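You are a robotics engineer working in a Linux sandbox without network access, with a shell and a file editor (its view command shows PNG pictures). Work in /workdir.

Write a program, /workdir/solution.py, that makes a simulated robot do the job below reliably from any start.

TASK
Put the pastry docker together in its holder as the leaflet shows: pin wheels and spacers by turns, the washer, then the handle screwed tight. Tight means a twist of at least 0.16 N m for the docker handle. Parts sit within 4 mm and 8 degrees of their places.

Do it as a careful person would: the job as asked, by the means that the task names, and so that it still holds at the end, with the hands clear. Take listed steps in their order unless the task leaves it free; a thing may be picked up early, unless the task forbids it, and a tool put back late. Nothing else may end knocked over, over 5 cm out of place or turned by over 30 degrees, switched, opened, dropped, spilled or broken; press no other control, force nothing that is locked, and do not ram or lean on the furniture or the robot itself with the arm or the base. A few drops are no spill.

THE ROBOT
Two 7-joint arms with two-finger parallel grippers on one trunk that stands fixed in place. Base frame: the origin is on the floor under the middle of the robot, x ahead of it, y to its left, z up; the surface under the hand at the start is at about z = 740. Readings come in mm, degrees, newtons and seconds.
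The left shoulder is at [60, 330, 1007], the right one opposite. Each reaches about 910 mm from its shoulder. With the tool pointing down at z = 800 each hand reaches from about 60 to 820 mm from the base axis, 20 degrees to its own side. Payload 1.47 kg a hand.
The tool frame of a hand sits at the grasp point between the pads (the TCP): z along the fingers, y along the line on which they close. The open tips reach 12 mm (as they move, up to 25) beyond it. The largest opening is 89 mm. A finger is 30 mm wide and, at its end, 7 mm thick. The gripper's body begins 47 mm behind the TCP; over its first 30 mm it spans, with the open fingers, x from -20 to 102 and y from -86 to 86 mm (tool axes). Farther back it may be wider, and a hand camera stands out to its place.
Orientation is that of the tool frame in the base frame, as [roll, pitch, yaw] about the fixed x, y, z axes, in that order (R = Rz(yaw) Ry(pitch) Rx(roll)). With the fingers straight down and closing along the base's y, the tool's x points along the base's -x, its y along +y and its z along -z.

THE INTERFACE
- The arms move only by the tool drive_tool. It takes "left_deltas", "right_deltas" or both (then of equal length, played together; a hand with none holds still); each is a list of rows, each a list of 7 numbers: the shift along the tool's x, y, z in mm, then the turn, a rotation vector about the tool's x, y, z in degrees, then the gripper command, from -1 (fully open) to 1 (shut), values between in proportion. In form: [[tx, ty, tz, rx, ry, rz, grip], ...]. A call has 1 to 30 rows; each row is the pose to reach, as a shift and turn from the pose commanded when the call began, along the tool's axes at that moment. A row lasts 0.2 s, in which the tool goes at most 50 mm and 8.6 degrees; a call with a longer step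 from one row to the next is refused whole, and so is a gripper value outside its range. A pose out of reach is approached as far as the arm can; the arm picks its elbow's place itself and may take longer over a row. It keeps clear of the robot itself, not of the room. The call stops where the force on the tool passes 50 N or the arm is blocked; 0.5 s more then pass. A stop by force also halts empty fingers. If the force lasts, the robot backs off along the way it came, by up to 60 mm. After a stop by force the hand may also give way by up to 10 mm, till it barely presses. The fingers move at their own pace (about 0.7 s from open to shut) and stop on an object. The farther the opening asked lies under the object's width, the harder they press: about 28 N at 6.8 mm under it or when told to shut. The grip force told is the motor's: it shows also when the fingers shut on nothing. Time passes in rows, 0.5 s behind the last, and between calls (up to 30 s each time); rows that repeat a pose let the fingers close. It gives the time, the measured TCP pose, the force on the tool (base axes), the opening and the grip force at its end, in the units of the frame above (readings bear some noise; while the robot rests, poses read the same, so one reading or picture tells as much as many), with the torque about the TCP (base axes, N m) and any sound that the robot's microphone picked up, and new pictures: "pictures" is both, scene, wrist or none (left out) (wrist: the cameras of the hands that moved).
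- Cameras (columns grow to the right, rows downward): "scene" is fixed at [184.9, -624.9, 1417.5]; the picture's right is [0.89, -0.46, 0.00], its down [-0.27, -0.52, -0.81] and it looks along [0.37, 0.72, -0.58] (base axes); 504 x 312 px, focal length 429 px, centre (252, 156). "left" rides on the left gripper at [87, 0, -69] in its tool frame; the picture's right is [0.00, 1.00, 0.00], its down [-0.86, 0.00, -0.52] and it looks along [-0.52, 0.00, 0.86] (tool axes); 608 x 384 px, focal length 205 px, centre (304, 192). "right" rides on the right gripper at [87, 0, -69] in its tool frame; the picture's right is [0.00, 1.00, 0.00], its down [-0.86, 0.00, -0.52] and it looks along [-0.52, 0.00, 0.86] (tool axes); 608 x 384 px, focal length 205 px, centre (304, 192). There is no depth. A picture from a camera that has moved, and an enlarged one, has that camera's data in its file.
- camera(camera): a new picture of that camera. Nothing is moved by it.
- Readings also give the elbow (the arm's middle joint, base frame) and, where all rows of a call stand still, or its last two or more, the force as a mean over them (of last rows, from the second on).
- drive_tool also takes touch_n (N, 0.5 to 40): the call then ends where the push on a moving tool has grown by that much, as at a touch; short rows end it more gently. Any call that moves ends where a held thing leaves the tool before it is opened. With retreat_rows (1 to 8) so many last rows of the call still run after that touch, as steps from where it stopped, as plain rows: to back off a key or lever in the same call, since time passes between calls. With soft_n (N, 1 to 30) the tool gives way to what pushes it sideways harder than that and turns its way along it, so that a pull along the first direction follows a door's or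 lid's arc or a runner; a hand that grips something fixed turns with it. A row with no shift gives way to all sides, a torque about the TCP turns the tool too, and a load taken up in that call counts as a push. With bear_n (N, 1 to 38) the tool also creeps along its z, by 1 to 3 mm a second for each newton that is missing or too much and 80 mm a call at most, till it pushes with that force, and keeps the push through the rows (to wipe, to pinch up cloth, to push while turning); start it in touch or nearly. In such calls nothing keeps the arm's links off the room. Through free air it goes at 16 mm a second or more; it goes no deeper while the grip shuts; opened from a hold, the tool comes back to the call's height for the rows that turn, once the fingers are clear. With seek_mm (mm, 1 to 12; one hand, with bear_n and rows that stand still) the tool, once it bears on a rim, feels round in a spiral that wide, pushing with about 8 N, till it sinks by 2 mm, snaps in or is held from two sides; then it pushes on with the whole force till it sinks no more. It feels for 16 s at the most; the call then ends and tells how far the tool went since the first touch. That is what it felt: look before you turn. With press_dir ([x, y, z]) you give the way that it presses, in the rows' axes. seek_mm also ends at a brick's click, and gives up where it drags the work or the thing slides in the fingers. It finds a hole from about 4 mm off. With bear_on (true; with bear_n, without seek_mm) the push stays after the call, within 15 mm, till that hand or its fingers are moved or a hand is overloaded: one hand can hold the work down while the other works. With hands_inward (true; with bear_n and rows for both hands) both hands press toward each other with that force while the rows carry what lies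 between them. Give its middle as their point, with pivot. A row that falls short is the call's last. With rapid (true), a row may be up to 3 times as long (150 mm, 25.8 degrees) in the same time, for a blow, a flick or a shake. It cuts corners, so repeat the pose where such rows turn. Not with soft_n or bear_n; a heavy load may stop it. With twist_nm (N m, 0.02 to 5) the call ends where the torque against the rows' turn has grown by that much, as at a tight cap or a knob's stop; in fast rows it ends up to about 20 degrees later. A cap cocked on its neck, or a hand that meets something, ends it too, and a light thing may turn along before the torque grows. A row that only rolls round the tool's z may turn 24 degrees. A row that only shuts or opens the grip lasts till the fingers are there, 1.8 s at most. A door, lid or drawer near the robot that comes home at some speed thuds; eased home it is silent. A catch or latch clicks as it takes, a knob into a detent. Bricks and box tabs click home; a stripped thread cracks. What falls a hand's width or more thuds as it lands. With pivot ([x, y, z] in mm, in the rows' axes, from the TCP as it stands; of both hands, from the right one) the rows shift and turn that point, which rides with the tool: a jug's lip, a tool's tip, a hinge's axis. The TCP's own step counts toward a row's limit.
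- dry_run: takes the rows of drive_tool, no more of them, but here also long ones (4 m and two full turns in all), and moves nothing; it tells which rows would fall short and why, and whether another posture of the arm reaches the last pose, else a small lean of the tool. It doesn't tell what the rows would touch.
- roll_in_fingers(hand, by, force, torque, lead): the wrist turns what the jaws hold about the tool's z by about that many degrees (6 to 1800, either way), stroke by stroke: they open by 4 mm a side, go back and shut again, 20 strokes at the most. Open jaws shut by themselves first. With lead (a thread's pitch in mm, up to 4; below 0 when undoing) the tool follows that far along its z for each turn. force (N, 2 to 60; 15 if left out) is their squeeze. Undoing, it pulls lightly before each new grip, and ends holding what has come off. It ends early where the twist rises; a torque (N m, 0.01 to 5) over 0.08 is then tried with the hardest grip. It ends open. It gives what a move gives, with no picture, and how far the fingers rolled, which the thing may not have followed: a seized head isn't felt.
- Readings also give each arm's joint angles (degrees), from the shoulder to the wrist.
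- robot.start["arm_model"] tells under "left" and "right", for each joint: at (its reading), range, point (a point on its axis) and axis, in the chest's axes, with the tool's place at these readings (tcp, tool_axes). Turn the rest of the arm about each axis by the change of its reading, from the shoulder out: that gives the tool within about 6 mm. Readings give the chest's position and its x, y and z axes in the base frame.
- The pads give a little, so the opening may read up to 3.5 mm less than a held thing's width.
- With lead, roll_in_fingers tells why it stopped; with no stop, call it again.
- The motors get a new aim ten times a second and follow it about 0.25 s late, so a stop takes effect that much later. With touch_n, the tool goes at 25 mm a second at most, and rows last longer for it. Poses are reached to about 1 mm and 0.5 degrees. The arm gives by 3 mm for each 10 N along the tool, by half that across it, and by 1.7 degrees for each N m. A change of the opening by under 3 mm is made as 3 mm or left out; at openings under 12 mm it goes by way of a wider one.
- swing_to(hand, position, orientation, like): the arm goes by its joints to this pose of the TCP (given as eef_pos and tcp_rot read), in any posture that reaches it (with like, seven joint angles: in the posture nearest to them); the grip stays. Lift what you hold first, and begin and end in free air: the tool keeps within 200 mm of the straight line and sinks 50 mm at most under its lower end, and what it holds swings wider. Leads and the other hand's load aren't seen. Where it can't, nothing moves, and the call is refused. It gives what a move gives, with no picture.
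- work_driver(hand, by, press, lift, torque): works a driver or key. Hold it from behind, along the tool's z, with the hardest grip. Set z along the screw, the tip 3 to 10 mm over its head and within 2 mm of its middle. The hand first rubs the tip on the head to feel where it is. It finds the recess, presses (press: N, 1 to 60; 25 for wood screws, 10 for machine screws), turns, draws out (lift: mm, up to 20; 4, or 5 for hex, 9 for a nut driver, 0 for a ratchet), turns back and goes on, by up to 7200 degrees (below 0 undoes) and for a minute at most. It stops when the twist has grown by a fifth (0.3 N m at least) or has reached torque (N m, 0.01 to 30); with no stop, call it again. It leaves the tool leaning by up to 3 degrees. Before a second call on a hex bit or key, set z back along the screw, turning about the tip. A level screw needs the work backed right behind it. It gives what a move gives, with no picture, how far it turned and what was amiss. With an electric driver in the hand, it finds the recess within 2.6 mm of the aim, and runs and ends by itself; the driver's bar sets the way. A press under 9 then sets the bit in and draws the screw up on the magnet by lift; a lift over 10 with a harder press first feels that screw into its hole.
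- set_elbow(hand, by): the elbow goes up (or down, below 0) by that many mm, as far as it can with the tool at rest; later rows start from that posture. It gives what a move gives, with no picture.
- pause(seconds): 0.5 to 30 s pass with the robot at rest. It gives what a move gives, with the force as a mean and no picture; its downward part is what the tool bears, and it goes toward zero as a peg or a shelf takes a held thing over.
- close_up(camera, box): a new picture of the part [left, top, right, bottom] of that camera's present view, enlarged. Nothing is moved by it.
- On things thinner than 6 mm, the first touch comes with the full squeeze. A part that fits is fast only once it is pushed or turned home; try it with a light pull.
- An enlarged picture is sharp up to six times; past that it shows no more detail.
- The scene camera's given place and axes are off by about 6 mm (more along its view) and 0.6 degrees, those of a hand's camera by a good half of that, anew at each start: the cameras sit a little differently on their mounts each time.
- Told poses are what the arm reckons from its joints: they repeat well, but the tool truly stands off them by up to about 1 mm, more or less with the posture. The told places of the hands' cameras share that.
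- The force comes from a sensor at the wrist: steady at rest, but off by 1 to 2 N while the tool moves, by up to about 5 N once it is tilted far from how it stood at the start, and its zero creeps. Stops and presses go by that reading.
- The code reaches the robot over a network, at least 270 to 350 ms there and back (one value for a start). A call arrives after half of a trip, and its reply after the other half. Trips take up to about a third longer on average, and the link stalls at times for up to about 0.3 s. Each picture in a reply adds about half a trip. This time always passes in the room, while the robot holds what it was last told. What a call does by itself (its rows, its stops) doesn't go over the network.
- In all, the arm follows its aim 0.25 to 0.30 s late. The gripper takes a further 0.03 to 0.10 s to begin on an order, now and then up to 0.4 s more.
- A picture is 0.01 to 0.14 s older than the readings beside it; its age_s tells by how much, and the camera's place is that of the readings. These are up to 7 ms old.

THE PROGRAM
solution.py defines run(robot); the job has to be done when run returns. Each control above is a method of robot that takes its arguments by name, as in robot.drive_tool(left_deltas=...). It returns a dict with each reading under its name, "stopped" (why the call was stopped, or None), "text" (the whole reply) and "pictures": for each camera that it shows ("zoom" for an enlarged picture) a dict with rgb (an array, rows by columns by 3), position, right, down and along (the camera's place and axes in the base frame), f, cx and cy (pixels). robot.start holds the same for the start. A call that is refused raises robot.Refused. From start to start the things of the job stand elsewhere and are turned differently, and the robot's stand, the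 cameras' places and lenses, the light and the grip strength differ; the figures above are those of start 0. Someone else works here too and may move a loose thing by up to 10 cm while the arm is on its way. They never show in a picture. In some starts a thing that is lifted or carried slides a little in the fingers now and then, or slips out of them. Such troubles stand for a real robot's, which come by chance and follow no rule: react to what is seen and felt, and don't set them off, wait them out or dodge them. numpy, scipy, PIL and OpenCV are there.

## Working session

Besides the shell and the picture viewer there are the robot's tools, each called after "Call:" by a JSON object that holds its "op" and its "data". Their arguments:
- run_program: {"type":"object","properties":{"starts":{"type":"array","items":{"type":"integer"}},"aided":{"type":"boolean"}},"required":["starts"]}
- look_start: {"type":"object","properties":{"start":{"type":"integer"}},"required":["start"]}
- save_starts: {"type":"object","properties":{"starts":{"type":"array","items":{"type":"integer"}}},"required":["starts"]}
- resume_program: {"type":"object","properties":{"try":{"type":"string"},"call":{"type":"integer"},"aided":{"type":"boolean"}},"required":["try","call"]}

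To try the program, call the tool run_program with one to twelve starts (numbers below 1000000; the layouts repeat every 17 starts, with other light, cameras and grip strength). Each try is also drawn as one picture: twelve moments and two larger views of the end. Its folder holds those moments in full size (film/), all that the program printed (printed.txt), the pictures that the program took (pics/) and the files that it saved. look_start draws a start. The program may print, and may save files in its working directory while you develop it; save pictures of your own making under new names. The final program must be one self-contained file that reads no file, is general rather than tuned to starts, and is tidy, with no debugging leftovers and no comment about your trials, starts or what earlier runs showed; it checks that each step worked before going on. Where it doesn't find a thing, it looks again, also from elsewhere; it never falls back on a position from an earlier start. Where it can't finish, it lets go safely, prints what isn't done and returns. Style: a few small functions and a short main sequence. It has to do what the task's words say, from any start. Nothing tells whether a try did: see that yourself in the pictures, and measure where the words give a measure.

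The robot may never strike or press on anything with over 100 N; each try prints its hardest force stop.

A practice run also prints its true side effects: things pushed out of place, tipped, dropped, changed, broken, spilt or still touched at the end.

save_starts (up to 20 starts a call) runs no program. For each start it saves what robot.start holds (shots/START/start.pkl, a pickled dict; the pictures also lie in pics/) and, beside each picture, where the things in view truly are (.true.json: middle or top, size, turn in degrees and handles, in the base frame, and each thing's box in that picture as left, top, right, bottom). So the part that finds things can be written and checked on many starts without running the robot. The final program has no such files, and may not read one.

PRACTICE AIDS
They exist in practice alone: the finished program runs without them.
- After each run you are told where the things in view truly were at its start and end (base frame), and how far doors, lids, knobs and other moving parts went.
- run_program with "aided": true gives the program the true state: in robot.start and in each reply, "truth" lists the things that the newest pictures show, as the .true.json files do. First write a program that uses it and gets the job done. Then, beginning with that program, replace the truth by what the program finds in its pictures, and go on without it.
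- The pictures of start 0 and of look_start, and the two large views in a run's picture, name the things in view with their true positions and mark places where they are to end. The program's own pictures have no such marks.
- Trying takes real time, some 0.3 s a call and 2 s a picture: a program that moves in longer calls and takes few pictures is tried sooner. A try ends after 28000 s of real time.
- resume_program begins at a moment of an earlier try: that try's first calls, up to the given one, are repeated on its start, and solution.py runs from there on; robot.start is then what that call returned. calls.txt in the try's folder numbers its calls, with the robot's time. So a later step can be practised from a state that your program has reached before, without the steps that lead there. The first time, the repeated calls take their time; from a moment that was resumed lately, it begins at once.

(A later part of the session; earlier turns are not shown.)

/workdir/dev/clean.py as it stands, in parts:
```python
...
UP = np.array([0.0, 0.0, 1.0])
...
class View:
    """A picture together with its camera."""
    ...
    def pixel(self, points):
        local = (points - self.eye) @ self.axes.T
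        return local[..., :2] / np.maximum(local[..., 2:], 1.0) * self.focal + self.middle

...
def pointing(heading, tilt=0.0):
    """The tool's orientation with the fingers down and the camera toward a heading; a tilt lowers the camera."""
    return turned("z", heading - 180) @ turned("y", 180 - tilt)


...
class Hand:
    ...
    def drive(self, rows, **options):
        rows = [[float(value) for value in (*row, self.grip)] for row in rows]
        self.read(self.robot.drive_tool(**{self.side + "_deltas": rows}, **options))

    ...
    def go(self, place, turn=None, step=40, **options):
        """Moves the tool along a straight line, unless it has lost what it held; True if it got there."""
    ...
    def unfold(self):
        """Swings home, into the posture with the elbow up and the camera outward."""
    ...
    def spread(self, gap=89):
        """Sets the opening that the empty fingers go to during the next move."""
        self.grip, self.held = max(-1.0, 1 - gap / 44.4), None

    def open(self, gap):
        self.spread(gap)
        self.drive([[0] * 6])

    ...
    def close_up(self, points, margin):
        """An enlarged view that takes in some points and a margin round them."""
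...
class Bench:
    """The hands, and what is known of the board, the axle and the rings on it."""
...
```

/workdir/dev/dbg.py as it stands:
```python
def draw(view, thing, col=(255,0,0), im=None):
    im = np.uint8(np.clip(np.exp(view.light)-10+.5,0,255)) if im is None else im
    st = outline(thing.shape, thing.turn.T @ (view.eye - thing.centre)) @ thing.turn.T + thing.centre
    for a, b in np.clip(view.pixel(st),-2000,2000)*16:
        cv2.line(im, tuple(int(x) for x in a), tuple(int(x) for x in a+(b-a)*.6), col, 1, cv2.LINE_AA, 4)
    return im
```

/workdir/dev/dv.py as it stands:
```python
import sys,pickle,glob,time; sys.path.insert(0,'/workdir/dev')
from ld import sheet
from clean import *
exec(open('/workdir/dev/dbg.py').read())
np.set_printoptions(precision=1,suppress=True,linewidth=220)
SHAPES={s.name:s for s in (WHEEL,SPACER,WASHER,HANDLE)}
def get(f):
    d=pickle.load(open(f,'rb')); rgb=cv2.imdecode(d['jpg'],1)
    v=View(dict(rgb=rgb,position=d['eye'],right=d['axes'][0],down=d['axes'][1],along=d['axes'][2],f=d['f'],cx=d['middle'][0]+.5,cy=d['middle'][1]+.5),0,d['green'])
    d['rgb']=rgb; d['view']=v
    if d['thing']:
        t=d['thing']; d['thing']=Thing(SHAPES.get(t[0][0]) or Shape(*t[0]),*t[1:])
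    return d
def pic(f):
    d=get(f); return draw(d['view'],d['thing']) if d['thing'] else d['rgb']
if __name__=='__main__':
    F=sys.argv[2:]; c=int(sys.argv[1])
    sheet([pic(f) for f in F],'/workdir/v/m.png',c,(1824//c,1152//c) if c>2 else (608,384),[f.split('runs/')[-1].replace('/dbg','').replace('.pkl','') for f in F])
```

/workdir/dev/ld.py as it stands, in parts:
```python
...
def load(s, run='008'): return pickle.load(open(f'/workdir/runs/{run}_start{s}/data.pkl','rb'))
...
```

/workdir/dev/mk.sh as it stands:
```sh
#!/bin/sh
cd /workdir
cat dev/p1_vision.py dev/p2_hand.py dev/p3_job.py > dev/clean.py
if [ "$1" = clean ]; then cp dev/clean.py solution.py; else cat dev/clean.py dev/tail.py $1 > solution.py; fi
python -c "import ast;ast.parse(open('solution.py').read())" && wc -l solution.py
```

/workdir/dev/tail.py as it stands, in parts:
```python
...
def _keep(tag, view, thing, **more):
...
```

View /workdir/v/m.png

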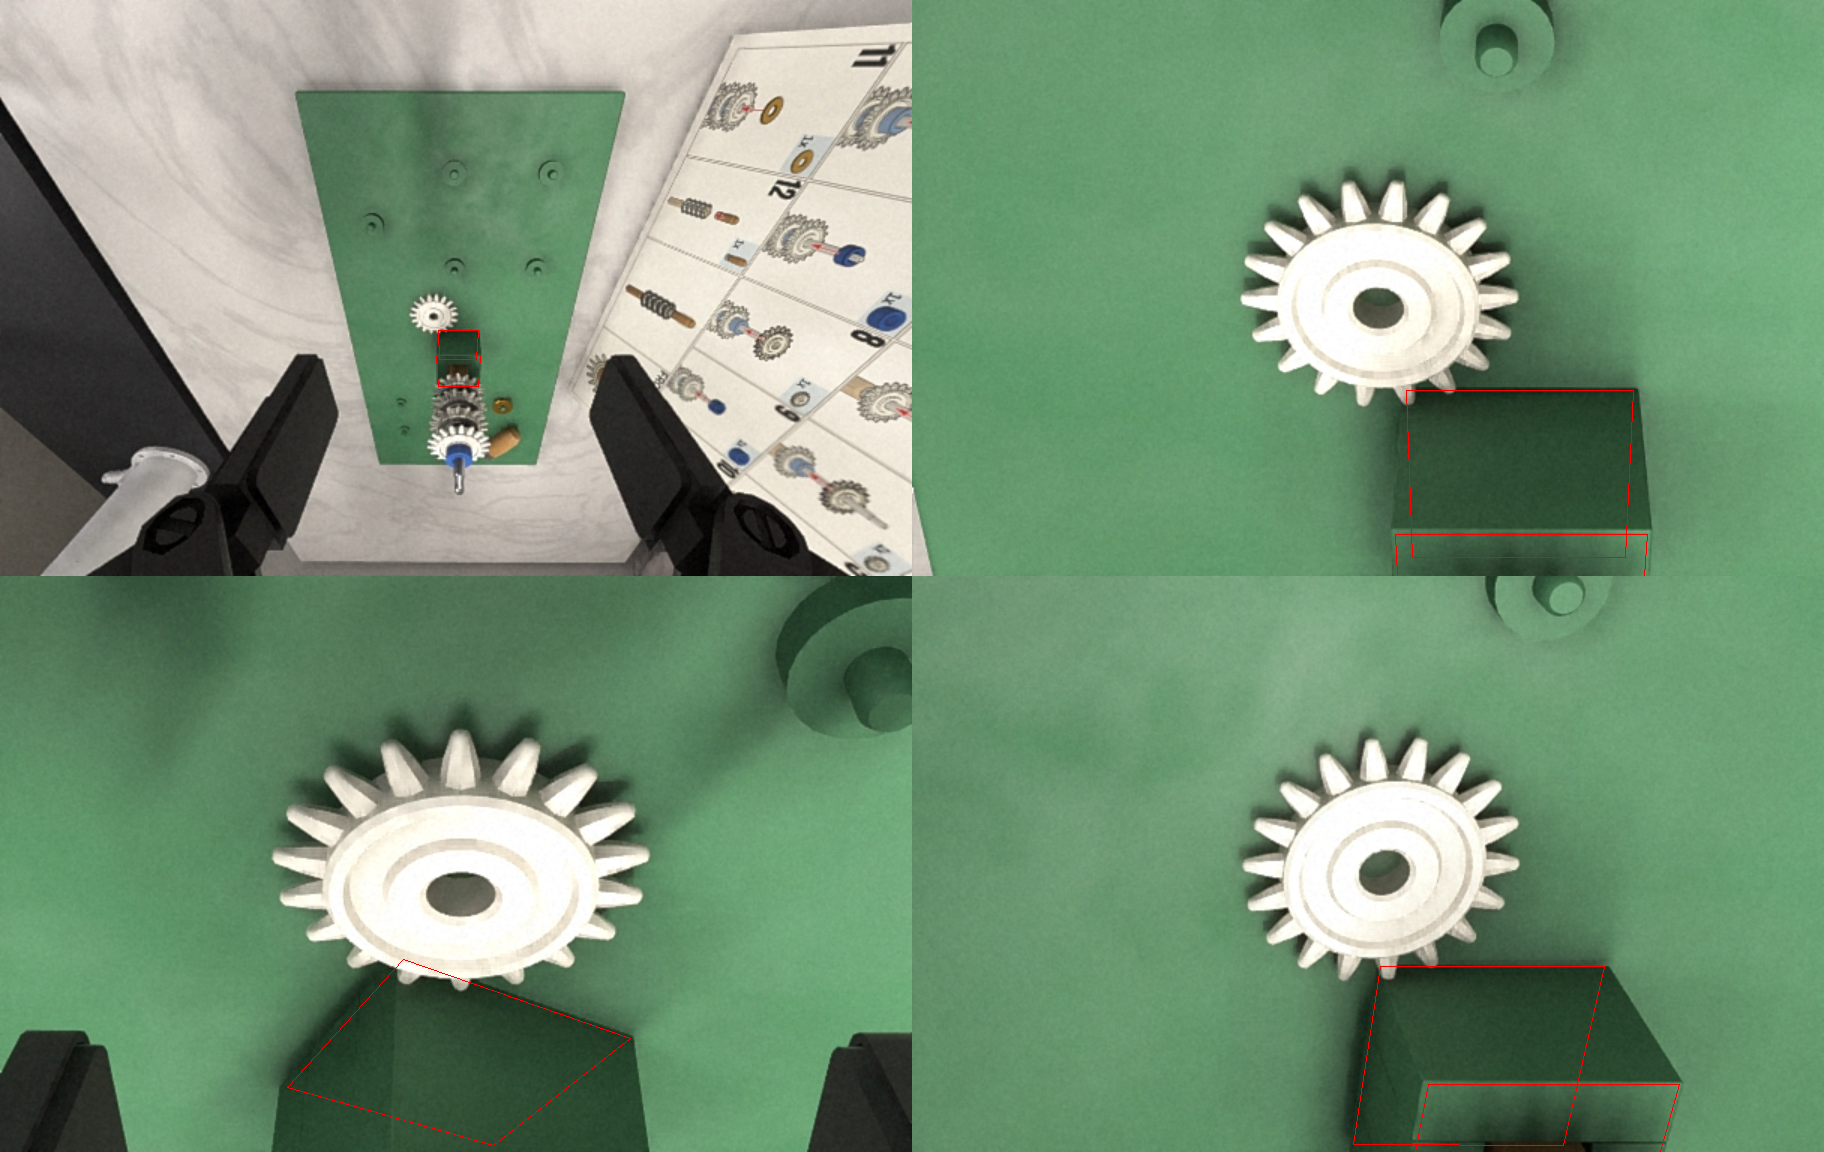

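```bash
cd /workdir; cat > dev/x_geom.py <<'E'

def run(robot):
    b = Bench(robot)
    h = b.hands[1]
    b.hands[0].unfold(); h.unfold()
    for k, (hd, gap) in enumerate(((-27, 69), (-27, 36), (-117, 69), (-117, 36))):
        h.spread(gap)
        h.go(np.array([420., -250, 1000]), pointing(hd))
        h.drive([[0] * 6] * 3)
        v = View(robot.camera(camera="scene")["pictures"]["scene"])
        c = v.pixel(h.place + 80 * UP)
        p = robot.close_up(camera="scene", box=[int(max(0, c[0] - 160)), int(max(0, c[1] - 100)), int(min(504, c[0] + 160)), int(min(312, c[1] + 100))])["pictures"]["zoom"]
        _keep("geom%d" % k, View(p), None, place=h.place, turn=h.turn, gap=h.gap)
E
dev/mk.sh dev/x_geom.py; python - <<'E'
import json,glob
for s in range(17):
    o=set()
    for f in glob.glob(f'/workdir/shots/{s}/pics/*.true.json'):
        for t in json.load(open(f))['things']:
            if t['name']=='green prep board': o.add((tuple(t['centre']),t['yaw']))
    print(s,o)
E
```

```text
1048 solution.py
0 {((590.0, -20.0, 770.0), -90.0)}
1 {((590.0, 30.0, 770.0), -90.0)}
2 set()
3 set()
4 {((590.0, -20.0, 770.0), -90.0)}
5 {((590.0, -20.0, 770.0), -90.0)}
6 set()
7 {((640.0, -70.0, 770.0), -90.0)}
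8 {((590.0, -20.0, 770.0), -90.0)}
9 {((590.0, -120.0, 770.0), -90.0)}
10 {((590.0, -70.0, 770.0), -90.0)}
11 {((590.0, -20.0, 770.0), -90.0)}
12 {((590.0, -20.0, 770.0), -90.0)}
13 {((590.0, -20.0, 770.0), -90.0)}
14 {((590.0, -70.0, 770.0), -90.0)}
15 set()
16 {((590.0, -20.0, 770.0), -90.0)}
```

Call:
{"op": "run_program", "data": {"starts": [0], "aided": true}}

```text
start 0: the program ran to its end; ended at 31 s after 18 calls; force stops 0; side effects: none; picture: runs/013_start0/film.png
truly, at the start (base frame, mm): pin wheel middle [675.0, 195.0, 767.0], turned -90.0 degrees; spacer middle [505.0, -130.0, 764.0], turned -90.0 degrees; pin wheel middle [675.0, 95.0, 767.0], turned -83.0 degrees; spacer middle [505.0, -195.0, 764.0], turned -90.0 degrees; pin wheel middle [585.0, 195.0, 767.0], turned -76.0 degrees; spacer middle [575.0, -130.0, 764.0], turned -90.0 degrees; pin wheel middle [585.0, 95.0, 767.0], turned -69.0 degrees; spacer middle [575.0, -195.0, 764.0], turned -90.0 degrees; pin wheel middle [502.0, 145.0, 767.0], turned -62.0 degrees; brass washer middle [655.0, -130.0, 764.0], turned -90.0 degrees; docker handle middle [626.0, -240.0, 768.0], turned 120.0 degrees; docker axle middle [590.0, -20.0, 844.0], turned -90.0 degrees; green prep board middle [590.0, -20.0, 770.0], turned -90.0 degrees
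truly, at the end (base frame, mm): pin wheel middle [675.0, 195.0, 767.0], turned -90.0 degrees; spacer middle [505.0, -130.0, 764.0], turned -90.0 degrees; pin wheel middle [675.0, 95.0, 767.0], turned -83.0 degrees; spacer middle [505.0, -195.0, 764.0], turned -90.0 degrees; pin wheel middle [585.0, 195.0, 767.0], turned -76.0 degrees; spacer middle [575.0, -130.0, 764.0], turned -90.0 degrees; pin wheel middle [585.0, 95.0, 767.0], turned -69.0 degrees; spacer middle [575.0, -195.0, 764.0], turned -90.0 degrees; pin wheel middle [502.0, 145.0, 767.0], turned -62.0 degrees; brass washer middle [655.0, -130.0, 764.0], turned -90.0 degrees; docker handle middle [626.0, -240.0, 768.0], turned 120.0 degrees; docker axle middle [590.0, -20.0, 844.0], turned -90.0 degrees; green prep board middle [590.0, -20.0, 770.0], turned -90.0 degrees
```

```bash
cd /workdir; cat > dev/t21.py <<'E'
import sys; sys.path.insert(0,'dev')
from dv import *
from PIL import Image
ims=[]
for k,f in enumerate(sorted(glob.glob('runs/013_start0/dbg/*geom*.pkl'))):
    d=get(f); v=d['view']; im=cv2.resize(d['rgb'],(912,570)); s=912/d['rgb'].shape[1]
    P=lambda p: np.int32((v.pixel(d['place']+np.array(p,float)@d['turn'].T)+.5)*s)
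    for z in (24,0,-47,-80,-110,-140,-170,-200):
        for x in range(-100,121,20):
            p=P([x,0,z]) if k<2 else P([0,x,z])
            cv2.circle(im,tuple(int(a) for a in p),2,(255,0,0) if x else (255,255,0),-1)
        cv2.putText(im,str(z),tuple(int(a) for a in p),0,.4,(255,0,0))
    ims.append(im)
Image.fromarray(np.vstack([np.hstack(ims[:2]),np.hstack(ims[2:])])).save('v/m.png')
E
python dev/t21.py
```

```text
(no output)
```

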